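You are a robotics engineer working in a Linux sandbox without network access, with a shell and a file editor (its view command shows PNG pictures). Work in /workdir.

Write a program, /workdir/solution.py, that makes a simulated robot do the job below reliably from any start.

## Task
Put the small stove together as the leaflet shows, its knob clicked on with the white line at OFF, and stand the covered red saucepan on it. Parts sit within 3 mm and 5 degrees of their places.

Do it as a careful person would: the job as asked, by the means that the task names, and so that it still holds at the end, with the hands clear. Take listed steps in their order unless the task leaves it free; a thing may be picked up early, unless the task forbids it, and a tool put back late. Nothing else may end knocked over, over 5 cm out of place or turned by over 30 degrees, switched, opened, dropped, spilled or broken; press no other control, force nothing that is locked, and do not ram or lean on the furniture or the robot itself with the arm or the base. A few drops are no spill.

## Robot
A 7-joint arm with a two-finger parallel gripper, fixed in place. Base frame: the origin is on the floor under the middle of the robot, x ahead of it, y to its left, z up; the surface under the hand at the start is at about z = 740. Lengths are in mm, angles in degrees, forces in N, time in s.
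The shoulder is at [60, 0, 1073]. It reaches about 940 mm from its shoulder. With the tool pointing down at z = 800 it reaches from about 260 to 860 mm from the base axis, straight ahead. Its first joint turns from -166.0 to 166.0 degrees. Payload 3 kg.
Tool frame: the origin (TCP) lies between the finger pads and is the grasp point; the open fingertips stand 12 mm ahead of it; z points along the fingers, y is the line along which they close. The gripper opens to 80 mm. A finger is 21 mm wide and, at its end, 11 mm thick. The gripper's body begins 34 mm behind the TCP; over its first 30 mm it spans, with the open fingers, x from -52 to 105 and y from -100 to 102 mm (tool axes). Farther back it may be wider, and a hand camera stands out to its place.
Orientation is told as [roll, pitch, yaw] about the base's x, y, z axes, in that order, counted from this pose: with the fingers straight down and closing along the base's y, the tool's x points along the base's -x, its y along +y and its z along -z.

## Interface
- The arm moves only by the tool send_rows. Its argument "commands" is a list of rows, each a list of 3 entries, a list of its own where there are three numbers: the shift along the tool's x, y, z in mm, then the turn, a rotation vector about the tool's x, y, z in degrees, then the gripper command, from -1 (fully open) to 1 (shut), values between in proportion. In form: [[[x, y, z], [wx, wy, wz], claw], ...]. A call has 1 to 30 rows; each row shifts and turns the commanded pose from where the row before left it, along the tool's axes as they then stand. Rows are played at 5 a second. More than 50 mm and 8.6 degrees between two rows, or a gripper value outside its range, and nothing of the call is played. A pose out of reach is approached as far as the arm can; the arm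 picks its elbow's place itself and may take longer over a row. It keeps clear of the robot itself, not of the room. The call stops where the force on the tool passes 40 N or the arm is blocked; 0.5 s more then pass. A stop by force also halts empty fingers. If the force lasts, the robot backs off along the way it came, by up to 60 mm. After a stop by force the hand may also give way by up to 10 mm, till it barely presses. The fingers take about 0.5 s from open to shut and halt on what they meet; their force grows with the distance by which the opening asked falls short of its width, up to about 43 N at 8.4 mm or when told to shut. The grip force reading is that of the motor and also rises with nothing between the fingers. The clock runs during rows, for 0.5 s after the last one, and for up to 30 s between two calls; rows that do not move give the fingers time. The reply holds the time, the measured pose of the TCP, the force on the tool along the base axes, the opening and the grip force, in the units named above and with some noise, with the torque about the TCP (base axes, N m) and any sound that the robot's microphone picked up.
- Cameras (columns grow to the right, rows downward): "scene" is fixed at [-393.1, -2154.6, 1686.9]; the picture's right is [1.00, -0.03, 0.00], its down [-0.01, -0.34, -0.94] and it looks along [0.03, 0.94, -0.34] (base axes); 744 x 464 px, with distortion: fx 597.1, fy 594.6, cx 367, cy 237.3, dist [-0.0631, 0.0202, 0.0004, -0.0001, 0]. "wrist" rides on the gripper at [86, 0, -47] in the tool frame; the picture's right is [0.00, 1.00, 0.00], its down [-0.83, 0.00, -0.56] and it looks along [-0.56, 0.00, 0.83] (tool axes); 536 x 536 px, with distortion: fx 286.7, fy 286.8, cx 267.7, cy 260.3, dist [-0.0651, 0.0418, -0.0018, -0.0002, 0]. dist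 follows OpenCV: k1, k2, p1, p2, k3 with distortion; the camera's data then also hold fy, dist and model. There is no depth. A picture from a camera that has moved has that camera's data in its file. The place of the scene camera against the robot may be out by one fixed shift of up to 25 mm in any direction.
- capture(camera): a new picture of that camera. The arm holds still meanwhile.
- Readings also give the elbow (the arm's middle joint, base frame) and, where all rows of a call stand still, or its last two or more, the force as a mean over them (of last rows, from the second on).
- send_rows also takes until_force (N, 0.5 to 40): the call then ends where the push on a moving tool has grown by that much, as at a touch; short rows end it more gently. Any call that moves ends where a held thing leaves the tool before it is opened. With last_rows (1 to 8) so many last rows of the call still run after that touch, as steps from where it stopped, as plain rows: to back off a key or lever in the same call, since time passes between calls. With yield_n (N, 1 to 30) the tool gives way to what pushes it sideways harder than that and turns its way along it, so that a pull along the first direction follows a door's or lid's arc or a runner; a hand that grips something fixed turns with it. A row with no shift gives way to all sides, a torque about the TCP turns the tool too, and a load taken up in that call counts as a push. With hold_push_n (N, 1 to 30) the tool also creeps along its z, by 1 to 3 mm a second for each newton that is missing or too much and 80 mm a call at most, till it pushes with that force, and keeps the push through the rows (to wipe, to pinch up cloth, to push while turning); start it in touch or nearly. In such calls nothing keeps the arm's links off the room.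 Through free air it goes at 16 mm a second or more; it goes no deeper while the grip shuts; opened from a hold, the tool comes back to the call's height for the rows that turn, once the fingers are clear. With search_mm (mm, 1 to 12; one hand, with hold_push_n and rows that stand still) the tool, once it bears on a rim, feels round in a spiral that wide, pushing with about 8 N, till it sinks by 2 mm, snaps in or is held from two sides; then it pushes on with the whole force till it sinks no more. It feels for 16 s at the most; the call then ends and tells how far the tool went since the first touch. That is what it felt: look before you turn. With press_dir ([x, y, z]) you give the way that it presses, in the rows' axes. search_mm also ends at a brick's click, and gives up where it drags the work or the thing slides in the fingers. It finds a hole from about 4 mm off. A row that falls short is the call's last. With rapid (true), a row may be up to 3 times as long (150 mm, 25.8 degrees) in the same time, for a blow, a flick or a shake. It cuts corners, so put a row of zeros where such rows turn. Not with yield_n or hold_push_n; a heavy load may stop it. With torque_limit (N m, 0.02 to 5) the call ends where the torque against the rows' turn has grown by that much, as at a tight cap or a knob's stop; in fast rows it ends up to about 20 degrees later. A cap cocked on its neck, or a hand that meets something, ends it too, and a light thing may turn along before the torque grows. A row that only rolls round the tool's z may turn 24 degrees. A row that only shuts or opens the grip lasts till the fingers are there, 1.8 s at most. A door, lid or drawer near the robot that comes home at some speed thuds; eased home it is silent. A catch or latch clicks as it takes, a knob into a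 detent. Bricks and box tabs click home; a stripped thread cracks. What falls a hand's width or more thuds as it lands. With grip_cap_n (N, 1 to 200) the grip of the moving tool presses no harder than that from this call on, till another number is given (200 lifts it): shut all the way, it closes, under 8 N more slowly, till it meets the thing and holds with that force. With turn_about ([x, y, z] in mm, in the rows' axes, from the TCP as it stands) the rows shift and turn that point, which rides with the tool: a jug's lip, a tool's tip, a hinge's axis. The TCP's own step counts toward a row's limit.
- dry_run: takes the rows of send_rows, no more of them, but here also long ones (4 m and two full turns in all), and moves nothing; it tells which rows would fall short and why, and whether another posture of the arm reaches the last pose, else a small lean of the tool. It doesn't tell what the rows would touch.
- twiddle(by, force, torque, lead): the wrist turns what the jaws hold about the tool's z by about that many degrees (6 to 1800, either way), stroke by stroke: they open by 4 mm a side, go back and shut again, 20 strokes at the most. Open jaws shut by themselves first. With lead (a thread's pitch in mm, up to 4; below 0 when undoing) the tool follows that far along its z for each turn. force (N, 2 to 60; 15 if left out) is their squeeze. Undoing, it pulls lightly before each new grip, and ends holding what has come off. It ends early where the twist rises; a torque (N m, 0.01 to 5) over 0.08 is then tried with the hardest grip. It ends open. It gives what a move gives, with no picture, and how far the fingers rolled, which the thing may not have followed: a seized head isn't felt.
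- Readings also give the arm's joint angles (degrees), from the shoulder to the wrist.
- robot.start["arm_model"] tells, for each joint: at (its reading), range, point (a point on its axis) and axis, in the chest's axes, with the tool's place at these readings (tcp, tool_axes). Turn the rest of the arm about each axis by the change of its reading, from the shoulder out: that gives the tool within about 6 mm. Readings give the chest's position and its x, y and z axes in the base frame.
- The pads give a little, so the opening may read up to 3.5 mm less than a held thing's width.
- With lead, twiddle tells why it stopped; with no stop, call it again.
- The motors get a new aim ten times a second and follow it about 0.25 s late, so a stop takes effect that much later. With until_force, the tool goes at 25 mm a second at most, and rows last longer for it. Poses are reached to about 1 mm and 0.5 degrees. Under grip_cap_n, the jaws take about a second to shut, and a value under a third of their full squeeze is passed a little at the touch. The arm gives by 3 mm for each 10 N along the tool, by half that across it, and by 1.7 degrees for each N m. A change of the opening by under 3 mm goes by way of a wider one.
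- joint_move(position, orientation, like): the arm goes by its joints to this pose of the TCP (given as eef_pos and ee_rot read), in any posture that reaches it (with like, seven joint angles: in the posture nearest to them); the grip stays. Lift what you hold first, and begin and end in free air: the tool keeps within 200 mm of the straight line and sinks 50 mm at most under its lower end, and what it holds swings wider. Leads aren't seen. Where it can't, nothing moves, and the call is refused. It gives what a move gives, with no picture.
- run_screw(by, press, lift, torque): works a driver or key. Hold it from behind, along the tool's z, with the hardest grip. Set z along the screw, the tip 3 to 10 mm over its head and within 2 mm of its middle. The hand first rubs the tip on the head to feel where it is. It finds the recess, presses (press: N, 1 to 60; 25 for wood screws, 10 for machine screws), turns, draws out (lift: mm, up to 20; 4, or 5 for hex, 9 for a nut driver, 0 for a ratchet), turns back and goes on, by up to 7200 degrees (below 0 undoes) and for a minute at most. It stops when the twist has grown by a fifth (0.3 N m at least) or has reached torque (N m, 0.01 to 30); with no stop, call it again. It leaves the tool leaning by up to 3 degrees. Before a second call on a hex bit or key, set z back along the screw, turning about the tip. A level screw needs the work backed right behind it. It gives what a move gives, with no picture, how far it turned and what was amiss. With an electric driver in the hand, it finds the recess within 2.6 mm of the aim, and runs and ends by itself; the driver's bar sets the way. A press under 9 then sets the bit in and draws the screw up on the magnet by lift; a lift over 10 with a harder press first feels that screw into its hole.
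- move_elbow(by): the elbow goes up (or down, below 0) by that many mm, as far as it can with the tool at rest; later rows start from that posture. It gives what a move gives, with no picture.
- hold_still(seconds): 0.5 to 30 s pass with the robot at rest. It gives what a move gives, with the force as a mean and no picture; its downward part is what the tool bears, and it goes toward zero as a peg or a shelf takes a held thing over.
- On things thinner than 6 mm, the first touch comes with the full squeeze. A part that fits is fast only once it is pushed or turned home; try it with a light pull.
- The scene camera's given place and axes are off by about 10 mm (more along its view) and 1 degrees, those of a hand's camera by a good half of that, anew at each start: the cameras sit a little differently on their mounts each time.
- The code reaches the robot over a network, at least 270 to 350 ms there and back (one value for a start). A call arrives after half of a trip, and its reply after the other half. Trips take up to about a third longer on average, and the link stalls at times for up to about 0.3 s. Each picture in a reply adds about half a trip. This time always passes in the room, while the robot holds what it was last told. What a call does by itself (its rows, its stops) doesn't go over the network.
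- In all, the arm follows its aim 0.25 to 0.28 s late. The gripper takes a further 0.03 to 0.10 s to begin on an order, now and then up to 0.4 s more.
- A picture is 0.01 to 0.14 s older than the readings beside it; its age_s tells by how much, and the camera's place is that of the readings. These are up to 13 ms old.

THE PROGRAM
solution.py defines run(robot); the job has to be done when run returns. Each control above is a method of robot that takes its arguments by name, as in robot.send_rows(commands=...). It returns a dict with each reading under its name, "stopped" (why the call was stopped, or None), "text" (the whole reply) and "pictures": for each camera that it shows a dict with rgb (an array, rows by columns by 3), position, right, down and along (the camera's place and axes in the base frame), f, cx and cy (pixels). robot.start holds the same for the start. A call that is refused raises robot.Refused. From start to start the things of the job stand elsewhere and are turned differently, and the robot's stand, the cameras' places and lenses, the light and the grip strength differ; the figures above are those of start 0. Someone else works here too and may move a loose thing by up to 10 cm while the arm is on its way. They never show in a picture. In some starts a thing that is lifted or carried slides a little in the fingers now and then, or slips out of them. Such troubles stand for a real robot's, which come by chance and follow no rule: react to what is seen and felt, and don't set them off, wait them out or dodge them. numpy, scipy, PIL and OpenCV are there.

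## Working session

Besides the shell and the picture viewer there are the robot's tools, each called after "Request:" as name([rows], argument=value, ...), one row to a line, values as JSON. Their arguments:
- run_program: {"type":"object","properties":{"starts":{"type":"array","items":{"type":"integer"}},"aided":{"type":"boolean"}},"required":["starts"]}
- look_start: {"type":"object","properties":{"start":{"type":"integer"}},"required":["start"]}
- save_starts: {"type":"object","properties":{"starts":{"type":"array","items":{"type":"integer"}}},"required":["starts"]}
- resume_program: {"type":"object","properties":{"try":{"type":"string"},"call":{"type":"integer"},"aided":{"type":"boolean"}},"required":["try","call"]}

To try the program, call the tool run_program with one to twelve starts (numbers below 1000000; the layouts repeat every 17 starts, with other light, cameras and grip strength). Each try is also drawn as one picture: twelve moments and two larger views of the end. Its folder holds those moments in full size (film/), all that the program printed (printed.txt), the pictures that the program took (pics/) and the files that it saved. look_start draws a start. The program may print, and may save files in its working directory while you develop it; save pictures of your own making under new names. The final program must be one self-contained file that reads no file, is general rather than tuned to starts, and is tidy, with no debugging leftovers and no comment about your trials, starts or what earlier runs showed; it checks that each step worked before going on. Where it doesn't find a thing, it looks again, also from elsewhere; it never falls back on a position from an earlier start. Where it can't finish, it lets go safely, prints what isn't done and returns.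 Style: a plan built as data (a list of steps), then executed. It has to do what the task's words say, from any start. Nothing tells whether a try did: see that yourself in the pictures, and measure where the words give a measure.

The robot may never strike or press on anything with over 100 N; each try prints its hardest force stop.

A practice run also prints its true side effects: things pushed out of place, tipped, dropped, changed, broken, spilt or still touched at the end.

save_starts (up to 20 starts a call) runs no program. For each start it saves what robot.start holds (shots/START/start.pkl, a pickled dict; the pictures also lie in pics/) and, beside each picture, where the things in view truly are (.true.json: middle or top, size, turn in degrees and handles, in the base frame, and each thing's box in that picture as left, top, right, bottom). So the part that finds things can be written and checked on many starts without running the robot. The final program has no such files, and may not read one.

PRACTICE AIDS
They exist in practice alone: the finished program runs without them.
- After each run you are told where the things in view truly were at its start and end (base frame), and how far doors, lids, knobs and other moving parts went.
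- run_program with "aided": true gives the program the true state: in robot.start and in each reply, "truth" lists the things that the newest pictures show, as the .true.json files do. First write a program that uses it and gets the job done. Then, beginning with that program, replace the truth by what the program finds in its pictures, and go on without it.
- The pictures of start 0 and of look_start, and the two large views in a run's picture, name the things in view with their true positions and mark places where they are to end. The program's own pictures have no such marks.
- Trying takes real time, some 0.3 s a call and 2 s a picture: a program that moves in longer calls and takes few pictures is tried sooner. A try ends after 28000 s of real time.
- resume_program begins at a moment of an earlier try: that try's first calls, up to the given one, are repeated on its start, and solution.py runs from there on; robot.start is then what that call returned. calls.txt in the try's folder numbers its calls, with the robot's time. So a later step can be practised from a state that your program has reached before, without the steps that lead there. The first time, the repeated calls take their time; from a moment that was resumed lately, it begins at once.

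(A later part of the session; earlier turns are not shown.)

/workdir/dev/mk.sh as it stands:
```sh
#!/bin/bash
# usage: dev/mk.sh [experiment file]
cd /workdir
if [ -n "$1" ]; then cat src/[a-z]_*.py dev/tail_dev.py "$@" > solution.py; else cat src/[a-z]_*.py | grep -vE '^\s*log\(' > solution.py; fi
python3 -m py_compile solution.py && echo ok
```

```bash
cd /workdir; cat src/f_planning.py; sed -n 1,300p src/g_job.py
```

```text
# ---------------------------------------------------------------- grasps and free space

LEAST_ROOM = 1.0


def drum(sections, count):
    """Points on circles of (y, radius) round the y axis."""
    return np.vstack([around(count)[:, [0, 2, 1]] * radius + (0, y, 0) for y, radius in sections])


GRIPPER_SECTIONS = [(y, np.sqrt((53 if y > 0 else 51) ** 2 - max(0, abs(y) - 60) ** 2)) for y in range(-105, 106, 10)]
HAND = np.vstack([
    Box((-31, 31), (-102, 102), (-105, -34)).surface(10.0), Box((32, 105), (-15, 15), (-85, -46)).surface(10.0),
    Box((-52, -31), (-17, 17), (-85, -44)).surface(10.0), Box((-50, 50), (-50, 50), (-280, -105)).surface(25.0),
    drum(GRIPPER_SECTIONS, 32) - UP * 77])
WRIST = np.vstack([
    drum([(-55, 30), (-45, 52), (-15, 52), (15, 52), (45, 54), (70, 56), (95, 57), (115, 56), (134, 46)], 16),
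    Box((-28, 28), (60, 120), (-160, -50)).surface(30.0)])


def hand_points(tool):
    """Points on the hand and on the wrist, wherever the elbow may have drifted to."""
    return np.vstack([apply(tool, HAND)] + [apply(wrist_frame(tool, swing), WRIST) for swing in (-25, 0, 25)])


@cache
def finger_points(opening):
    return np.vstack([box.surface(4.0) for box in finger_boxes(opening)])


def clearance(points, obstacles):
    """The least distance of the points from the table and the obstacles, counted up to 40 mm."""
    least = np.minimum(40.0, points[:, 2].min() - TABLE)
    for shape, pose in obstacles:
        local = pose[:3, :3].T @ (points - pose[:3, 3]).T
        if isinstance(shape, Shape):
            local = local[:, abs(local).max(0) < max(shape.span, shape.top) + least]
        if local.size:
            least = np.minimum(least, shape.distance(local.T).min())
    return least


def ranked(choices, *costs):
    """Yields (total cost, choice), the cheapest first.  A cost is worked out only once it matters."""
    heap = [(0.0, 0, number) for number in range(len(choices))]
    while heap:
        total, stage, number = heappop(heap)
        if stage == len(costs):
            yield total, choices[number]
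        elif (total := total + costs[stage](choices[number])) < np.inf:
            heappush(heap, (total, stage + 1, number))


def strain(tool):
    """What it costs to be near the arm's limits; infinite beyond them."""
    length, roll, radius, bend = stretch(tool), twist(tool) / 150, np.hypot(*wrist_of(tool)[:2]), wrist_bend(tool)
    if not reachable(tool) or radius < 290 or bend < -25:
        return np.inf
    reach = max(0.0, (length - 680) / 20, 2 * (length - 706), (330 - radius) / 10)
    return reach + roll ** 4 + 0.1 * roll + max(0.0, -5 - bend)


def crowding(tool, opening, obstacles):
    """What the nearness of obstacles costs; infinite where the hand does not fit."""
    fingers = clearance(apply(shift(z=1.5) @ tool, finger_points(round(opening))), obstacles)
    hand = clearance(hand_points(tool), obstacles) if fingers > 0.8 else 0.0
    return np.inf if hand < LEAST_ROOM else max(0.0, 6 - fingers) ** 2 / 8 + max(0.0, 60 / hand - 3)


@dataclass(eq=False)
class Grasp:
    """The tool's pose in a part's frame, the way out of it, the width that it holds and the opening it comes with.

    A grasp that is not firm may turn the part in the fingers.  It only serves to fetch the part out of a tight spot.
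    """
    pose: np.ndarray
    way_out: np.ndarray
    width: float
    opening: float
    cost: float
    firm: bool = True

    def fits(self, opening):
        """Whether the shut fingers stand as far apart as they do on the part."""
        return max(0.6, self.width - 6 if self.firm else 5) < opening < self.width + 3.5

    def tool(self, place, back=0.0):
        """The tool's pose at the part, or drawn back from it: along the way out at first, then straight up."""
        first = min(back, 25.0)
        return shift(z=back - first) @ place @ shift(*self.way_out * first) @ self.pose


def grasps(spot, yaws, width, opening, tilts=(0, 10, -10, 20, -20, 30, 38, 46), cost=0.0, base=np.eye(4)):
    """Grasps whose pads reach down to a spot, turned about the upright there and tilted about their closing line."""
    frame = base @ shift(*spot)
    return [Grasp(frame @ turn(z=yaw) @ shift(z=FINGERTIP / np.cos(np.radians(tilt))) @ turn(y=tilt) @ DOWN,
                  base[:3, 2], width, opening, cost + (tilt / 20) ** 2 * (2 if tilt < 0 else 1))
            for yaw in yaws for tilt in tilts]


ALL_ROUND = range(0, 360, 10)
GRASPS = {
    "drip tray": [grasp for yaw in ALL_ROUND
                  for grasp in grasps((0, 0, 0), (90, 270), 2.6, 11, (0,),
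                                      base=turn(z=yaw) @ shift(71.6, 0, 8) @ turn(y=24))],
    "burner base": grasps((0, 0, 15), ALL_ROUND, 58, 78) + grasps((0, 0, 21), ALL_ROUND, 58, 72, cost=1.5),
    "flame ring": grasps((0, 0, 7.5), ALL_ROUND, 58, 78) + grasps((0, 0, 8.5), range(0, 360, 5), 58, 70, cost=1.5),
    "burner cap": grasps((0, 0, 7.5), ALL_ROUND, 32.4, 50),
    "pan support": [grasp for yaw in (0, 90, 180, 270) for facing, cost in ((180, 0.0), (0, 2.0))
                    for grasp in grasps((46, 0, 51), (facing,), 4.4, 22, cost=cost, base=turn(z=yaw))],
    "knob": (grasps((0, 0, 18.5), (0, 180), 11, 28) + grasps((0, 0, 18.5), (90, 270), 28.8, 44, cost=1.0)
             + [replace(grasp, firm=False) for grasp in grasps((0, 0, 4), ALL_ROUND, 31.6, 48)]),
    "saucepan": [grasp for yaw in range(80, 281, 20)
                 for grasp in grasps((0, 0, 0), (90, 270), 4.8, 20, (0, 10), abs(yaw - 180) / 100,
                                     base=turn(z=yaw) @ shift(58.2, 0, 46) @ turn(y=3.4))],
    "lid": grasps((0, 0, 23), ALL_ROUND, 25.2, 46),
}

# The width of each small part, and the lowest and highest that the pads may reach down to on it.
PINCHES = {"burner base": (58, 15, 24), "flame ring": (58, 7, 11), "burner cap": (32.4, 6, 10), "knob": (31, 18, 24)}
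# The height of the middle of each small part's widest band.
GIRTHS = {"burner base": 25.0, "flame ring": 11.0, "burner cap": 9.7, "knob": 7.3}


def way_room(grasp, place, obstacles):
    """The least free space round the hand on its way out of a grasp."""
    return clearance(np.vstack([hand_points(grasp.tool(place, back)) for back in (0, 12, 25, 50)]), obstacles)


def pinches(name, place, obstacles):
    """Grasps of a small part, askew and off its middle, that leave the hand most room: one for each quarter turn."""
    width, lowest, highest = PINCHES[name]

    def grasp_of(yaw, tilt, roll, along, across, height):
        sag = 0.45 * width * abs(np.sin(np.radians(roll)))
        base = turn(z=yaw) @ shift(z=height - sag) @ turn(x=roll) @ shift(along, across)
        cost = (roll / 12) ** 2 + (along / 5) ** 2 + (across / 6) ** 2 + ((height - lowest) / 3) ** 2
        grasp, = grasps((0, 0, 0), (0,), width, min(FULLY_OPEN, width + 11 + 2 * abs(across)), (tilt,), cost, base)
        return replace(grasp, way_out=place[2, :3], firm=False)

    def tightness(x):
        grasp = grasp_of(*x)
        tool = grasp.tool(place)
        room = min(14.0, 3 * (715 - stretch(tool)), 155 - twist(tool))
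        if room > -30:
            fingers = clearance(apply(tool, finger_points(round(grasp.opening))), obstacles)
            room = min(room, 3 * fingers, clearance(apply(tool, HAND), obstacles))
        return grasp.cost + max(0.0, (stretch(tool) - 700) / 6) ** 2 - room - 5 * min(room, 4.0)

    bounds = [(-30, 52), (-32, 32), (-6, 6), (-7, 7), (lowest, highest)]
    return [grasp_of(*differential_evolution(tightness, [(yaw, yaw + 90), *bounds], popsize=10, maxiter=35,
                                             polish=False, seed=RANDOM).x) for yaw in (0, 90, 180, 270)]


def righting_grasps(name, place):
    """Grasps across a small part that has fallen over.  They lean towards its top, so that the hand can turn it up.

    Just over the ground the hand can lean by 55 degrees with its camera on top, and by 28 with it below.
    A part that lies upside down is first turned onto its side.
    """
    width, middle = 2 * SHAPES[name].radius, apply(place, UP * GIRTHS[name])
    bearings = range(0, 360, 30) if lean(place) > 160 else [bearing(place[:3, 2])]
    needed = lean(place) - (90 if lean(place) > 150 else 30)
    options = []
    for towards, tilt, lift, (facing, beyond) in product(bearings, range(0, 56, 5), (0, 3.5, 7), ((0, 28), (180, 55))):
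        leaning = shift(*middle + UP * lift) @ turn(z=towards) @ turn(y=tilt)
        tool = leaning @ shift(z=FINGERTIP - 5) @ turn(z=facing) @ DOWN
        pose, cost = inverse(place) @ tool, max(0.0, needed - tilt - beyond) * 0.7 + (tilt / 40) ** 2 + lift / 2
        options.append(Grasp(pose, -pose[:3, 2], width, min(FULLY_OPEN, width + 16), cost, firm=False))
    return options


def tipped(name, place, grasp, angle):
    """The place with the part tipped, so that the hand that holds it is nearer to upright by the angle."""
    spot, axis = place[:3, 3], unit(np.cross(UP, grasp.tool(place)[:3, 2]))
    return resting(SHAPES[name], shift(*spot) @ turn(*axis * angle) @ shift(*-spot) @ place, spot[2])


# ---------------------------------------------------------------- the plan

@dataclass(eq=False)
class Step:
    """Puts a part onto something.

    height is that of the seated part above it, depth how far the part slides in on the way there, heading the
    way it is to point in the stove's frame, snaps whether it has to be pushed home, and inspect whether all that
    is built is looked over afterwards.
    """
    part: str
    onto: str
    height: float
    depth: float
    heading: float = None
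    snaps: bool = False
    inspect: bool = False


PLAN = [
    Step("drip tray", onto="burner tube", height=0.0, depth=22.0),
    Step("burner base", onto="burner tube", height=4.0, depth=18.0),
    Step("flame ring", onto="burner base", height=24.0, depth=6.0),
    Step("burner cap", onto="flame ring", height=14.0, depth=6.0),
    Step("pan support", onto="drip tray", height=0.0, depth=14.0, heading=45.0),
    Step("knob", onto="spindle", height=2.2, depth=12.0, heading=0.0, snaps=True, inspect=True),
    Step("saucepan", onto="pan support", height=64.0, depth=3.0, heading=70.0),
    Step("lid", onto="saucepan", height=62.5, depth=7.0, inspect=True),
]

# Directions from the robot in which to look for the stove.
AZIMUTHS = (70, 20, -30, -70, -5, 45, 105)
# Views as (x, y, heading, tilt, distance) in the stove's frame.
SURVEY = [(20, -350, -60, 12, 400), (0, -300, 0, 34, 400), (20, 0, 0, 34, 430), (0, 300, 0, 34, 400),
          (0, 350, 70, 12, 400), (50, 100, 110, 30, 430), (100, 0, 180, 12, 430), (80, -200, 130, 25, 430)]
CLOSE_SURVEY = [(x, y, towards, tilt, 340) for x, towards, tilt, ys in (
    (-120, 150, 10, (-500, -250, 0, 250, 500)), (150, 10, 15, (500, 250, 0, -250, -500))) for y in ys]
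# Views of the burner tube with the tool straight down, as (heading, way ahead, height).
TUBE_VIEWS = [(160, 0, 75), (115, 70, 60), (70, -20, 40), (25, 60, 150), (-20, 0, 75), (-60, -20, 40), (-90, 70, 60)]
SEARCH_ORDER = ("saucepan", "lid", "pan support", "drip tray", "burner base", "flame ring", "knob", "burner cap")
TOLERANCE = 2.9
AIM = 2.2
ATTEMPTS = 18
HOVER = 130.0
REGRASP_COST = 12.0
PINCH_COST = 16.0
SLIDES = ((1.5, 1.5, 1.5, 1, 1, 1.5), (2.5, 2.5, 2.5, 6, 6, 4), (6, 6, 6, 15, 15, 10), (6, 6, 6, 15, 15, 10))
CLOSE_MATCH = 0.4
GOOD_MATCH = 0.6


# ---------------------------------------------------------------- the job

class Job:
    """Knows where the things are, and has the arm look at them and handle them."""

    def __init__(self, robot):
        self.arm = Arm(robot)
        self.stove = None
        self.fixtures = []
        self.places = {}
        self.last_seen = {}
        self.missed = []
        self.held = None
        self.pressed = None
        self.failed_grasps = []

    # ------------------------------------------------------------ moving about

    def obstacles(self, *without):
        return self.fixtures + [(SHAPES[name], pose) for name, pose in self.places.items() if name not in without]

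    def room(self, tool):
        """The free space round the hand, and what it holds, at this pose."""
        points = [finger_points(round(self.arm.opening))]
        if self.held:
            name, grasp = self.held
            points.append(apply(inverse(grasp.pose), SHAPES[name].surface(8.0)))
        return clearance(np.vstack([apply(tool, np.vstack(points)), hand_points(tool)]), self.obstacles())

    def travel(self, goal):
        """Goes to the goal on the lowest way that is clear."""
        start = self.arm.pose
        needed = min(25.0, self.room(start) - 2, self.room(goal) - 2)
        routes = [[goal]] if apart(start, goal) < 150 else []
        for lift in (0, 40, 80, 140, 220):
            height = max(start[2, 3], goal[2, 3]) + lift
            corners = [shift(z=height - end[2, 3]) @ end for end in (start, goal) if height > end[2, 3] + 5]
            routes.append(corners + [goal])
        for route in routes:
            if all(self.room(pose) >= needed for pose in self.arm.through(route, 20.0)):
                return self.arm.move(*route, stride=30.0 if self.held else 45.0)
        raise OutOfReach("there is no clear way for the hand")

    def go_to(self, goal):
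        """Travels to the goal, and there sees to it that the arm is in a good posture."""
        with suppress(OutOfReach):
            self.travel(goal)
        if self.arm.contorted():
            with suppress(OutOfReach):
                self.travel(shift(SHOULDER[0], 0, 1120) @ turn(z=bearing(wrist_of(goal))) @ shift(x=450) @ DOWN)
            if self.arm.pose[2, 3] > 1100:
                self.arm.unwind()
        if apart(self.arm.pose, goal) > 12 or angle_between(self.arm.pose, goal) > 4:
            self.travel(goal)

    def look(self, tool):
        self.go_to(tool)
        return self.arm.picture()

    def look_with(self, tools):
        """Pictures from those of the tool poses that the arm can get to."""
        pictures = []
        for tool in tools:
            with suppress(OutOfReach):
                if self.room(tool) > 20 and self.arm.can_follow(tool):
                    pictures.append(self.look(tool))
        return pictures

    def look_from(self, frame, views):
        return self.look_with([viewpoint(apply(frame, (x, y, 0)), heading(frame) + towards, tilt, distance)
                               for x, y, towards, tilt, distance in views])

    # ------------------------------------------------------------ finding things

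    def survey(self):
        """Finds the stove and the parts, looking further round each time that it fails."""
        self.arm.grip(FULLY_OPEN)
        self.arm.move(shift(z=max(0.0, 1150 - self.arm.pose[2, 3])) @ self.arm.pose)
        for count in range(3, len(AZIMUTHS) + 1, 2):
            if self.attempt(self.find_things, AZIMUTHS[:count]):
                return
        raise Trouble("the stove is not to be seen")

    def find_things(self, azimuths):
        pictures = self.look_from(shift(SHOULDER[0], 0, TABLE),
                                  [(*560 * turn(z=azimuth)[:2, 0], azimuth, 15, 500) for azimuth in azimuths])
        rough = find_board(pictures)
        pictures += self.look_from(rough, SURVEY)
        features = calibrate(pictures, self.arm.mount)
        self.fixtures, self.places = [], {}
        self.set_stove(find_stove(pictures, rough))
        self.fixtures.append(find_leaflet(features, self.stove))
        for name in SEARCH_ORDER:
            self.find_part(name, pictures, self.stove, (270, 600))
        self.sharpen()

    def set_stove(self, stove):
        self.stove = stove
        self.fixtures[:3] = [(box, stove) for box in (STOVE_BODY, STOVE_INLET, WORK_BOARD)]
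        self.places.update({"burner tube": stove @ shift(z=DECK), "spindle": stove @ SPINDLE_PLACE})

    def sharpen(self):
        """Looks at the burner tube from all sides, which tells its place and what is left of the camera's error."""
        tube, top = self.places["burner tube"], UP * TUBE.height
        tools = [tube @ turn(z=yaw) @ shift(ahead, 0, TUBE.height + height) @ DOWN for yaw, ahead, height in TUBE_VIEWS]
        fits = [(picture, fit(TUBE, tube, [picture], (2, 2, 1, 0, 0, 0))) for picture in self.look_with(tools)]
        sightings = [(picture, apply(result.pose, top)) for picture, result in fits if result.score > CLOSE_MATCH]
        if len(sightings) < 3:
            raise Trouble("the burner tube is not where it was seen")
        tube = shift(*recalibrate(sightings, self.arm.mount, apply(tube, top)) - top)
        spindle = tube @ turn(z=heading(self.stove)) @ shift(z=-DECK) @ SPINDLE_PLACE
        pictures = self.look_from(spindle, [(0, 0, towards, 30, 130) for towards in (-60, 30)])
        result = fit(SPINDLE, spindle, pictures, (2, 2, 0.5, 0, 0, 0))
        log("sharpen", result, inverse(spindle) @ result.pose)
        self.set_stove(stove_frame(tube, result.pose if result.score > CLOSE_MATCH else spindle))
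        log("stove", self.stove)

    def find_part(self, name, pictures, area, half_size, levels=(-3.0,), may_lie=(False,)):
        """Searches level areas for a part that stands or, failing that, lies."""
        results = []
        for lies, level in product(may_lie, levels):
            if not any(map(beyond_doubt, results)):
                fits = search(PARTS[name], pictures, area @ shift(z=level), half_size, self.obstacles(), lies)
                results += [result for result in fits if convincing(result) and self.plausible(name, result.pose)]
        if results:
            self.places[name] = max(results, key=merit).pose
            log("found", name, max(results, key=merit), inverse(self.stove) @ self.places[name])

    def plausible(self, name, place):
        """Whether the part can lie at this place, and has not been looked for there in vain time and again."""
        if sum(other == name and apart(place, empty) < 15 for other, empty in self.missed) > 1:
            return False
        return not tumbled(place) if self.on_post(place) else self.gap(name, place) < 16

    def lose(self, name):
        if name in self.places and not self.fast(name):
            self.last_seen[name] = self.places.pop(name)
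            self.missed.append((name, self.last_seen[name]))

    def find_again(self, step):
        """Looks for a part round the place where it was seen last, and then everywhere."""
        name = step.part
        levels = (-3.0, DECK + 2, self.seats(step)[0][2, 3] - BOARD)
        self.arm.grip(FULLY_OPEN)
        if name in self.last_seen:
            area = shift(*self.last_seen[name][:2, 3], BOARD) @ turn(z=heading(self.stove))
            pictures = self.look_from(area, [(0, 0, -20, 25, 380), (0, 0, 70, 15, 380), (0, 0, 160, 20, 380)])
            self.find_part(name, pictures, area, (170, 170), levels, (False, True))
        for views in (CLOSE_SURVEY, SURVEY):
            if name not in self.places:
                self.find_part(name, self.look_from(self.stove, views), self.stove, (350, 700), levels, (False, True))
        if name not in self.places:
            self.missed.clear()
        elif name in GIRTHS and not self.on_post(self.places[name]):
            self.look_closely(name)
        if name not in self.places:
            raise Trouble(f"the {name} is not to be seen")

    def look_closely(self, name):
        """Tells from near by which way up a small part lies on the ground."""
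        part, place, screens = PARTS[name], self.places[name], self.obstacles(name)
        spot = apply(place, UP * part.shape.top / 2)
        spot[2] = self.ground(spot)
        pictures = self.look_from(shift(*spot) @ turn(z=heading(self.stove)),
                                  [(0, 0, towards, 30, 200) for towards in (-70, 10, 90, 170)])
        if len(pictures) > 1:
            results = [identify(part, guess, pictures, screens) for guess in (shift(*spot), place)]
            results += identify_fallen(part, spot, pictures, screens)
            best = max(results, key=lambda result: merit(result) / (1 + (self.gap(name, result.pose) / 4) ** 2))
            log("closely", name, len(pictures), best, round(lean(best.pose)), round(self.gap(name, best.pose), 1), "upright", results[0], round(self.gap(name, results[0].pose), 1))
            self.places[name] = best.pose
            if not borne_out(best):
                self.lose(name)

    def ground(self, points):
        """The height of the stove's deck, the board or the table under the points."""
        local = apply(inverse(self.stove), points)
        return np.max([np.where(box.excess(local)[:2].max(0) < 0, BOARD + box.high[2], TABLE)
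                       for box in (STOVE_BODY, WORK_BOARD)], axis=0)

    def gap(self, name, place):
        """How far a part at this place would hover over the ground, or be sunk into it."""
        points = apply(place, SHAPES[name].surface(3.0))
        return abs((points[:, 2] - np.minimum(self.ground(points), self.ground(place[:3, 3]) + 6)).min())

    def on_post(self, place):
        return any(np.hypot(*(place - self.places[post])[:2, 3]) < reach
                   for post, reach in (("burner tube", 40), ("spindle", 15)))

    def measure(self, name, guess, pictures, spread):
        """The pose of a part that is expected near the guess; None if the last picture belies that.

        Unless the pictures speak against it, the part stands level and, if it is loose, on the ground.
        """
        part, screens = PARTS[name], self.obstacles(name)
        if part.shape is PAN:
            guess = headed(part, guess, pictures, screens, 0.22)
        result = examine(part, guess, pictures[-1:], spread, screens)
        if result.points >= 30 and not borne_out(result):
            log("  measure", name, "last only", result, inverse(guess) @ result.pose)
            return None
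        if len(pictures) > 1:
            joint = examine(part, result.pose, pictures, spread, screens)
            result, pictures = (joint, pictures) if joint.score > 0.8 * result.score else (result, pictures[-1:])
        if not tumbled(result.pose):
            level = levelled(part.shape, result.pose)
            sight = apply(level, UP * part.shape.height) - pictures[-1].eye
            drop = self.ground(level[:3, 3]) - level[2, 3]
            loose = abs(drop) < 4 and not self.on_post(level)
            level = shift(*loose * drop * sight / sight[2]) @ level
            standing = examine(part, level, pictures, (1.5, 1.5, 0.2 if loose else 1, 0, 0, 4), screens)
            result = max(standing, result, key=merit)
        log("  measure", name, len(pictures), result, inverse(guess) @ result.pose, round(lean(result.pose), 1))
        return result.pose if result.score > 0.3 else None

    def remeasure(self, name, pictures, tilt, least_points):
        """Measures anew a thing that should not have moved, provided that enough of it shows.  Returns the fit."""
        spreads = ((1.2, 1.2, 0.7, tilt, tilt, 1.5), (4, 4, 4 * tilt, 6 * tilt, 6 * tilt, 8))
        result = fit_widening(SHAPES[name], self.places[name], pictures, spreads, self.obstacles(name))
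        log("  remeasure", name, result, inverse(self.places[name]) @ result.pose)
        if result.points > least_points and result.score > CLOSE_MATCH:
            self.places[name] = result.pose
        return result

    # ------------------------------------------------------------ choosing grasps and places

    def true_seat(self, step):
        """Where the step's part sits on a stove that is put together without any play."""
        below = next((self.true_seat(other) for other in PLAN if other.part == step.onto), self.places.get(step.onto))
        return shift(*below[:3, 3] + UP * step.height) @ turn(z=heading(self.stove) + (step.heading or 0.0))

    def seats(self, step):
        """The poses in which to put the step's part: on what is below it, drawn towards its true seat."""
        seat = self.true_seat(step)
        offset = (self.places.get(step.onto, seat)[:3, 3] - seat[:3, 3]) * [1, 1, 0]
        seat = shift(*offset - unit(offset) * min(0.8, np.linalg.norm(offset) / 2)) @ seat
        return [seat @ turn(z=yaw) for yaw in np.arange(0, 360, SHAPES[step.part].period or 15)]

    def fast(self, name):
        """Whether the part has been heard to click on, and not to pop off since."""
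        return name == self.pressed and self.arm.latched

    def sits(self, step, within):
        """Whether the part was in its place when it was last measured."""
        if step.part not in self.places or step.onto not in self.places or step.snaps != self.fast(step.part):
            return False
        place, period = self.places[step.part], SHAPES[step.part].period
```

```bash
cd /workdir; sed -n 300,680p src/g_job.py; cat src/z_run.py; cat dev/tail_dev.py
```

```text
        place, period = self.places[step.part], SHAPES[step.part].period
        error = inverse(self.true_seat(step)) @ place
        off = max(np.hypot(*error[:2, 3]), np.hypot(*(place - self.places[step.onto])[:2, 3]))
        twisted = abs(wrap(heading(error), period)) if period else 0.0
        return max(off, abs(error[2, 3])) < within and max(lean(error), twisted) < within * 5 / 3

    def free_places(self, name):
        """Poses in which a part would stand clear of all else: on the board or, if it is small, on the stove's deck."""
        shape, others = SHAPES[name], self.obstacles(name)

        def space(spot):
            gaps = [apart(spot, pose) - SHAPES[other].span for other, pose in self.places.items()]
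            from_stove = STOVE_BODY.distance(apply(inverse(self.stove), spot[:3, 3]))
            return min(from_stove, *gaps, 130) - 0.02 * stretch(spot @ DOWN)

        spots = [self.stove @ shift(x, y) for x in range(-170, 71, 30) for y in range(-360, 361, 30)
                 if max(abs(x + 30) - 185, abs(y) - 420) < -shape.radius - 15]
        spots = sorted(spots, key=space)[-6:] + [self.stove @ shift(-122, y, DECK) for y in (20, 85) if name in PINCHES]
        places = [spot @ turn(z=yaw) for spot in spots for yaw in range(0, 360, 30)]
        return [place for place in places if clearance(apply(shift(z=15) @ place, shape.surface(10.0)), others) > 10]

    def suitable(self, name, places, grasp):
        """Yields (cost, place) for the places where a part can be put down from this grasp, the best first."""
        others = self.obstacles(name)
        return ranked(places, lambda place: (lean(place) / 12) ** 2 + strain(grasp.tool(place)),
                      lambda place: crowding(shift(z=2) @ grasp.tool(place), grasp.width + 6, others),
                      lambda place: 0.0 if grasp.firm or way_room(grasp, place, others) > 3 else np.inf)

    def grasp_options(self, step):
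        """Yields (cost, grasp) for the ways to take hold of the step's part, the best first."""
        name = step.part
        place, others, seats = self.places[name], self.obstacles(name), self.seats(step)

        def own_cost(grasp):
            tool = grasp.tool(place)
            failures = sum(3.0 * (apart(tool, failed) < 15 and angle_between(tool, failed) < 25)
                           + (25.0 if leant else 1.5) * (np.linalg.norm(wrist_of(tool) - wrist_of(failed)) < 25)
                           for failed, leant in self.failed_grasps)
            return grasp.cost + strain(tool) + failures

        def room_cost(grasp):
            return crowding(grasp.tool(place), grasp.opening, others)

        def way_cost(grasp):
            clear = reachable(grasp.tool(place, HOVER)) and way_room(grasp, place, others) > LEAST_ROOM
            return 0.0 if clear else np.inf

        def seat_cost(grasp):
            return min(REGRASP_COST, next(self.suitable(name, seats if grasp.firm else [], grasp), [np.inf])[0])

        fallen, costly = name in GIRTHS and tumbled(place), []
        choices = righting_grasps(name, place) if fallen else GRASPS[name]
        for cost, grasp in islice(ranked(choices, own_cost, room_cost, way_cost, seat_cost), 30):
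            if cost < PINCH_COST or fallen:
                yield cost, grasp
            else:
                costly.append((cost, grasp))
        if name in PINCHES and not fallen:
            costly += [(PINCH_COST + own_cost(grasp) + room_cost(grasp) + way_cost(grasp), grasp)
                       for grasp in pinches(name, place, others)]
        yield from sorted((option for option in costly if option[0] < np.inf), key=lambda option: option[0])

    def choose_grasp(self, step):
        place = self.places[step.part]
        for _, grasp in self.grasp_options(step):
            if self.arm.can_follow(grasp.tool(place, HOVER), grasp.tool(place)):
                log("grasp", step.part, round(_, 2), place @ grasp.pose @ DOWN, grasp.width, grasp.firm)
                return grasp
        raise Trouble(f"the hand cannot get at the {step.part}")

    def gets_shut_in(self, step):
        """Whether the parts of the earlier steps, once built up, leave the hand too little room at this one."""
        later = copy(self)
        later.places = {**self.places, **{other.part: self.true_seat(other) for other in PLAN[:PLAN.index(step)]}}
        cost = next(later.grasp_options(step), [np.inf])[0]
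        return cost > PINCH_COST and next(self.grasp_options(step), [np.inf])[0] < cost - 2

    def choose_place(self, places, most=np.inf):
        """The best of the places for the held part that the arm can get to; None if there is none."""
        name, grasp = self.held
        for cost, place in islice(self.suitable(name, places, grasp), 10):
            if cost < most and self.arm.can_follow(grasp.tool(place, HOVER), grasp.tool(place)):
                return place
        return None

    # ------------------------------------------------------------ handling

    def still_suits(self, name, grasp, expected):
        """Whether a grasp that was chosen for the expected pose of a part suits the pose last measured."""
        place, others = self.places[name], self.obstacles(name)
        return (apart(place, expected) < 5 and angle_between(place, expected) < 8 and stretch(grasp.tool(place)) < 716.5
                and way_room(grasp, place, others) > min(2.5, way_room(grasp, expected, others) - 1))

    def hover(self, step):
        """Brings the hand over the step's part, choosing the grasp anew while closer looks speak against it.

        Returns the grasp and the pictures taken.
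        """
        name, pictures = step.part, []
        self.arm.grip(FULLY_OPEN)
        for _ in range(4):
            grasp, expected = self.choose_grasp(step), self.places[name]
            pictures.append(self.look(grasp.tool(expected, HOVER)))
            shape, spread, screens = SHAPES[name], (3, 3, 1.5, 4, 4, 6), self.obstacles(name)
            doubtful = shape is KNOB or fit(shape, expected, pictures[-1:], spread, screens).score < GOOD_MATCH
            if doubtful and not tumbled(expected):
                self.places[name] = identify(PARTS[name], expected, pictures[-1:], screens).pose
            place = self.confirm(name, pictures, spread)
            if self.still_suits(name, grasp, expected):
                self.arm.move(grasp.tool(place, 55), stride=12.0)
                pictures.append(self.arm.picture())
                self.confirm(name, pictures, (2, 2, 1.5, 4, 4, 4))
                if self.still_suits(name, grasp, expected):
                    return grasp, pictures
        raise Trouble(f"the hand has no room at the {name}")

    def approach(self, step):
        """Brings the open fingers round the step's part, checking on the way that it is still there."""
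        name, arm = step.part, self.arm
        if name not in self.places:
            self.find_again(step)
        grasp, pictures = self.hover(step)
        place = self.places[name]
        arm.grip(grasp.opening)
        arm.move(grasp.tool(place, 25), stride=5.0, until_force=8)
        arm.settle(grasp.tool(place, 25))
        stopped = arm.follow([grasp.tool(place)], 2.5, until_force=5)
        log("  at grasp", stopped and stopped[:18], inverse(grasp.tool(place)) @ arm.pose)
        if not stopped and not arm.leaning:
            arm.settle(grasp.tool(place), until_force=5)
        if arm.leaning or apart(arm.pose, grasp.tool(place)) > 3:
            self.failed_grasps.append((grasp.tool(place), arm.leaning))
            raise Trouble(f"the hand met something on its way to the {name}")
        self.confirm(name, pictures + [arm.picture()], (1.5, 1.5, 1, 2, 2, 2))
        return grasp

    def confirm(self, name, pictures, spread):
        place = self.measure(name, self.places[name], pictures, spread)
        if place is None:
            self.lose(name)
            raise Trouble(f"the {name} is not where it was")
        self.places[name] = place
        return place

    def pick(self, step):
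        name, arm = step.part, self.arm
        grasp = self.approach(step)
        tool = arm.pose
        arm.grip(0)
        log("  gripped", arm.opening, arm.force, inverse(tool) @ arm.pose)
        if not grasp.fits(arm.opening):
            self.failed_grasps.append((tool, False))
            raise Trouble(f"the fingers did not close on the {name}")
        self.held = (name, replace(grasp, pose=inverse(self.places.pop(name)) @ tool))
        arm.move(shift(z=25) @ tool, stride=5.0)
        arm.move(shift(z=HOVER) @ tool, stride=25.0)
        self.look_at_held()

    def look_at_held(self, strict=True):
        """Takes a picture and sees in it whether the part has shifted in the fingers.  If strict, it has to show."""
        name, grasp = self.held
        if not grasp.fits(self.arm.opening):
            raise Trouble(f"the {name} has left the fingers")
        picture = self.arm.picture()
        guess, spots = picture.tool @ inverse(grasp.pose), SHAPES[name].surface(8.0)
        result = fit_widening(SHAPES[name], guess, [picture], SLIDES, self.obstacles())
        result.colour = colour_match(PARTS[name], result.pose, [picture], ())
        log("  held", name, result, inverse(guess) @ result.pose)
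        before, after = (picture.project(apply(pose, spots)) for pose in (guess, result.pose))
        slid = np.linalg.norm(after - before, axis=1)[picture.shows(before)].mean()
        if borne_out(result) or result.score > (0.46 if slid > 3 else 0.36):
            if slid > (3.0 if name in PINCHES else 1.0):
                self.held = (name, replace(grasp, pose=inverse(result.pose) @ picture.tool))
            picture.carried = [(SHAPES[name], result.pose)]
        elif strict and grasp.firm:
            raise Trouble(f"the {name} is not in the fingers as it was")
        return picture

    def over(self, place, height):
        return shift(z=height) @ place @ self.held[1].pose

    def lower(self, place, depth):
        """Lowers the held part into a place until it touches down."""
        self.arm.move(self.over(place, depth + 6), stride=5.0, until_force=6)
        self.look_at_held(strict=False)
        self.arm.settle(self.over(place, depth + 6))
        stopped = self.arm.follow([self.over(place, -6)], 1.2, until_force=4)
        log("  down", stopped and stopped[:18], self.arm.force, inverse(place) @ self.arm.pose @ inverse(self.held[1].pose))
        if not stopped and self.height_over(place) > 2:
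            raise OutOfReach("the arm fell short of a place")

    def height_over(self, place):
        return (self.arm.pose - self.over(place, 0))[2, 3]

    def press_home(self, step, seat):
        """Pushes the held part on until it is heard to click.

        Where it bears on a rim, the hand feels for the spindle.  Only after that is it tried a little turned.
        """
        arm = self.arm
        self.pressed, arm.latched = step.part, False
        for angle in (0, 0, 0, 3, -3, 6, -6):
            place = seat @ turn(z=angle)
            self.lower(place, step.depth)
            if self.height_over(place) > 4:
                arm.feel_for_hole()
                log("  felt", arm.latched, arm.force, inverse(seat) @ arm.pose @ inverse(self.held[1].pose))
                if self.height_over(place) < 0.75 * step.depth:
                    name, grasp = self.held
                    on_spindle = shift(z=self.height_over(place)) @ place
                    self.held = (name, replace(grasp, pose=inverse(on_spindle) @ arm.pose))
            for force in (10, 13, 16, 20):
                if not arm.latched and self.height_over(place) < 5.5:
                    arm.follow([self.over(place, -8)], 0.7, until_force=force)
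                    log("  press", arm.latched, arm.force, inverse(seat) @ arm.pose @ inverse(self.held[1].pose))
            if arm.latched:
                return
            if not self.held[1].fits(arm.opening):
                break
        raise Trouble(f"the {step.part} did not click on")

    def set_in(self, step, seat):
        """Lowers the held part onto its seat, shifting it a little if it comes down on a rim."""
        for offset in (np.zeros(3), *1.4 * around(4)):
            self.lower(shift(*offset) @ seat, step.depth)
            if not self.held[1].fits(self.arm.opening):
                raise Trouble(f"the {step.part} has left the fingers")
            if abs(self.height_over(seat)) < 3.5:
                return
        raise Trouble(f"the {step.part} did not go into its place")

    def let_go(self):
        """Opens the fingers, draws back and measures where the part has come to lie."""
        (name, grasp), arm = self.held, self.arm
        place = self.places[name] = arm.pose @ inverse(grasp.pose)
        self.held = None
        arm.grip(min(grasp.opening, grasp.width + 10))
        arm.move(grasp.tool(place, 25), stride=5.0)
        arm.move(grasp.tool(place, 55), stride=15.0)
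        arm.grip(FULLY_OPEN)
        if lean(place) > 15:
            return self.lose(name)
        pictures = [arm.picture(), self.look(grasp.tool(place, HOVER))]
        if not grasp.firm:
            self.places[name] = identify(PARTS[name], upright(place), pictures, self.obstacles(name)).pose
        self.confirm(name, pictures, (2, 2, 2, 3, 3, 3))

    def set_aside(self):
        """Puts the held part down at a free place, as upright as the grasp allows."""
        name, grasp = self.held
        slant = lean(grasp.pose @ DOWN)
        angles = [0] if grasp.firm else np.arange(max(0, slant - 60), slant + 1, 5)
        place = self.choose_place([tipped(name, free, grasp, angle)
                                   for free in self.free_places(name) for angle in angles])
        if place is None:
            raise Trouble(f"there is no room to put the {name} down")
        log("aside", name, place, round(lean(place)), round(lean(grasp.tool(place) @ DOWN)))
        self.travel(self.over(place, 60))
        self.lower(place, 20)
        self.let_go()

    def put_on(self, step):
        arm = self.arm
        seat = self.choose_place(self.seats(step), PINCH_COST) if self.held[1].firm else None
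        if seat is None:
            return self.set_aside()
        aside = unit(self.over(seat, 0)[:3, 0] * [1, 1, 0])
        pictures = []
        for back, height in ((50, 70), (20, 35)):
            view = self.over(seat, step.depth + height)
            self.go_to(shift(*-aside * back) @ view if arm.can_follow(shift(*-aside * back) @ view) else view)
            pictures.append(self.look_at_held())
        self.remeasure(step.onto, pictures, 0.3, 60)
        if any(other.part == step.onto and not self.sits(other, TOLERANCE) for other in PLAN):
            raise Trouble(f"the {step.onto} has shifted")
        seat = shift(*self.seats(step)[0][:3, 3] - seat[:3, 3]) @ seat
        (self.press_home if step.snaps else self.set_in)(step, seat)
        self.let_go()
        log("  seated", inverse(self.true_seat(step)) @ self.places[step.part])

    def recover(self):
        """After a mishap, gets the hand into free air and takes stock of what it holds."""
        arm = self.arm
        if self.held and not self.held[1].fits(arm.opening):
            name, grasp = self.held
            self.last_seen[name] = arm.pose @ inverse(grasp.pose)
            self.held = None
        if not self.held:
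            arm.grip(arm.opening + 10)
        if self.room(arm.pose) < 35:
            if arm.follow([shift(z=25) @ arm.pose], 5.0, until_force=15) and self.held:
                with suppress(Trouble):
                    self.let_go()
            arm.follow([shift(z=45) @ arm.pose], 15.0)

    # ------------------------------------------------------------ carrying out the plan

    def on_burner(self, name):
        return name in self.places and np.hypot(*(self.places[name] - self.stove)[:2, 3]) < 40

    def inspect(self):
        """Looks over what is built, from three sides."""
        built = [step.part for step in PLAN if self.on_burner(step.part) or self.fast(step.part)]
        if self.held or not built:
            return
        self.arm.grip(FULLY_OPEN)
        top = max(self.places[name][2, 3] + SHAPES[name].top for name in built)
        pictures = self.look_from(shift(z=top - BOARD - 30) @ self.stove,
                                  [(-40, -25, towards, 38, 240) for towards in (100, 20, -70)])
        for name in reversed(built):
            result = self.remeasure(name, pictures, 1.0, 120)
            if result.points > 120 and result.score < 0.25:
                self.lose(name)

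    def fetch_out(self, step):
        """Moves the step's part to a free place."""
        if not self.held:
            self.pick(step)
        self.set_aside()

    def advance(self, step, tries):
        """Makes one try at the step, or first takes off a part that covers its place."""
        covers = [other for other in PLAN[PLAN.index(step) + 1:] if self.on_burner(other.part) and not step.snaps]
        if self.held and (self.held[0] != step.part or tries % 3 == 0):
            self.set_aside()
        elif covers:
            self.fetch_out(covers[-1])
        else:
            if not self.held:
                self.pick(step)
            self.put_on(step)
            if step.inspect:
                self.inspect()

    def attempt(self, action, *arguments):
        """Runs the action and tidies up after a mishap.  Returns whether it went through."""
        try:
            action(*arguments)
            return True
        except Trouble as trouble:
            log(f"TROUBLE {trouble}")
            with suppress(Trouble):
                self.recover()
                self.inspect()
            return False

    def carry_out(self, plan):
        """Always works at the first step that is not done."""
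        for step in plan:
            if step.part in PINCHES and step.part in self.places and self.gets_shut_in(step):
                any(self.attempt(self.fetch_out, step) for _ in range(3))
        tries, done = Counter(), set()
        while True:
            done = {step for step in plan if self.sits(step, TOLERANCE if step in done or tries[step] > 4 else AIM)}
            done |= {step for step in plan if self.fast(step.part) and tries[step] > 7}
            step = next((step for step in plan if step not in done), None)
            if step is None:
                return
            if tries[step] == ATTEMPTS:
                raise Trouble(f"the {step.part} could not be put in its place")
            tries[step] += 1
            log("STEP", step.part, tries[step])
            self.attempt(self.advance, step, tries[step])

    def withdraw(self):
        """Puts down what is still held and takes the hand well clear."""
        if self.held:
            self.attempt(self.set_aside)
        with suppress(Trouble):
            if self.held:
                self.arm.follow([shift(z=TABLE - self.arm.pose[2, 3]) @ self.arm.pose], 4.0, until_force=4)
                self.let_go()
        with suppress(Trouble):
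            self.arm.follow([shift(z=max(0.0, 1120 - self.arm.pose[2, 3])) @ self.arm.pose], 25.0)


def run(robot):
    job = Job(robot)
    try:
        job.survey()
        job.carry_out(PLAN)
    except Trouble as trouble:
        print(f"Stopped: {trouble}.")
    job.withdraw()
    left = [step.part for step in PLAN if job.stove is None or not job.sits(step, TOLERANCE)]
    if left:
        print(f"Not in place: {', '.join(left)}.")
    else:
        print("The stove is put together and the covered saucepan stands on it.")


# ================= development only
import pickle, time, traceback
np.set_printoptions(precision=2, suppress=True, linewidth=200)
def _fmt(w):
    if isinstance(w, Fit): return f"[s{w.score:.2f} c{w.colour:.2f} n{w.points}]"
    if isinstance(w, np.ndarray) and w.shape == (4, 4): return f"({' '.join(f'{v:.1f}' for v in w[:3,3])}|{' '.join(f'{v:.1f}' for v in rotation_vector(w))})"
    if isinstance(w, np.ndarray): return "[" + " ".join(f"{v:.1f}" for v in w) + "]"
    return str(w)[:400]
CALLS = [0]; ARM = []; TRUTH = {}
def log(*words): words and print(f"#{CALLS[0]}", *map(_fmt, words))
class Counting:
    def __init__(s, r): s._r = r; s.start = r.start; s.Refused = r.Refused
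    def __getattr__(s, n):
        def f(**k):
            CALLS[0] += 1
            r = getattr(s._r, n)(**k)
            for t in r.get("truth") or []:
                if "centre" in t: TRUTH[t["name"]] = t
            if n == "send_rows":
                extra = " | ".join(l for l in r["text"].split("\n") if l.split(":")[0] not in ("time", "eef_pos", "ee_rot", "contact_force", "moment", "grip_width", "gripper_force", "joint angles", "elbow", "chest position", "chest axes", "joints allow a turn about the tool's z of", "mean force"))
                ARM.append(f"#{CALLS[0]} {len(k['commands'])}r {r['eef_pos']} {r['ee_rot']} F{r['contact_force']} w{r['grip_width']} q{r['joint angles']} {extra[:300]}")
                open("arm.txt", "w").write("\n".join(ARM) + "\n")
            return r
        return f
def dump(job, tag):
    pickle.dump(dict(stove=job.stove, leaflet=[(f[0].low, f[0].high, f[1]) for f in job.fixtures[3:]], places=job.places, held=None, error=job.arm.mount.error, claw=job.arm.claw, calls=CALLS[0]), open(f"state_{CALLS[0]}.pkl", "wb"))
    log("state", tag)
def load(job, path):
    d = pickle.load(open(path, "rb"))
    job.stove, job.places, job.held, job.arm.mount.error, job.arm.claw = d["stove"], d["places"], d["held"], d["error"], d["claw"]
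    job.fixtures = [(box, job.stove) for box in (STOVE_BODY, STOVE_INLET, WORK_BOARD)] + [(Box(*zip(a, b)), p) for a, b, p in d["leaflet"]]
    CALLS[0] = d["calls"]
def tries(job, f, *a):
    for k in range(3):
        try: return f(*a)
        except Trouble as t:
            log('TROUBLE', t)
            if job.held: raise
            job.arm.grip(job.arm.opening+10); job.arm.move(shift(z=60) @ job.arm.pose); job.arm.grip(80)
FITS = []
_measure = Job.measure
def _recording(self, name, guess, pictures, spread, *more, **k):
    r = _measure(self, name, guess, pictures, spread, *more, **k)
    FITS.append(dict(call=CALLS[0], name=name, guess=guess, spread=spread, pose=r, pics=[(p.stated[:3, 3], p.opening) for p in pictures], error=self.arm.mount.error))
    pickle.dump(FITS, open("fits.pkl", "wb"))
    return r
Job.measure = _recording
def from_log(job, run):
    import re
    L = open(f"/workdir/runs/{run}/log.txt").read().split("\n")
    P = lambda l: (lambda v: shift(*v[:3]) @ turn(*v[3:]))([float(x) for x in re.findall(r"\(([^()]*\|[^()]*)\)", l)[-1].replace("|", " ").split()])
    line = [l for l in L if " stove (" in l][0]; stove = P(line); upto = int(line.split()[0][1:])
    job.set_stove(stove); job.fixtures += [(Box((0, 150), (-260, 260), (-60, 300)), stove @ shift(230) @ turn(y=29))]
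    for l in L:
        m = re.match(r"#(\d+) found (.*) \[", l)
        if m and int(m[1]) <= upto: job.places[m[2]] = stove @ P(l)
    job.arm.mount.error = pickle.load(open(f"/workdir/runs/{run}/fits.pkl", "rb"))[0]["error"]
    CALLS[0] = upto
```

```bash
cd /workdir; dev/mk.sh dev/full.py
```

```text
ok
```

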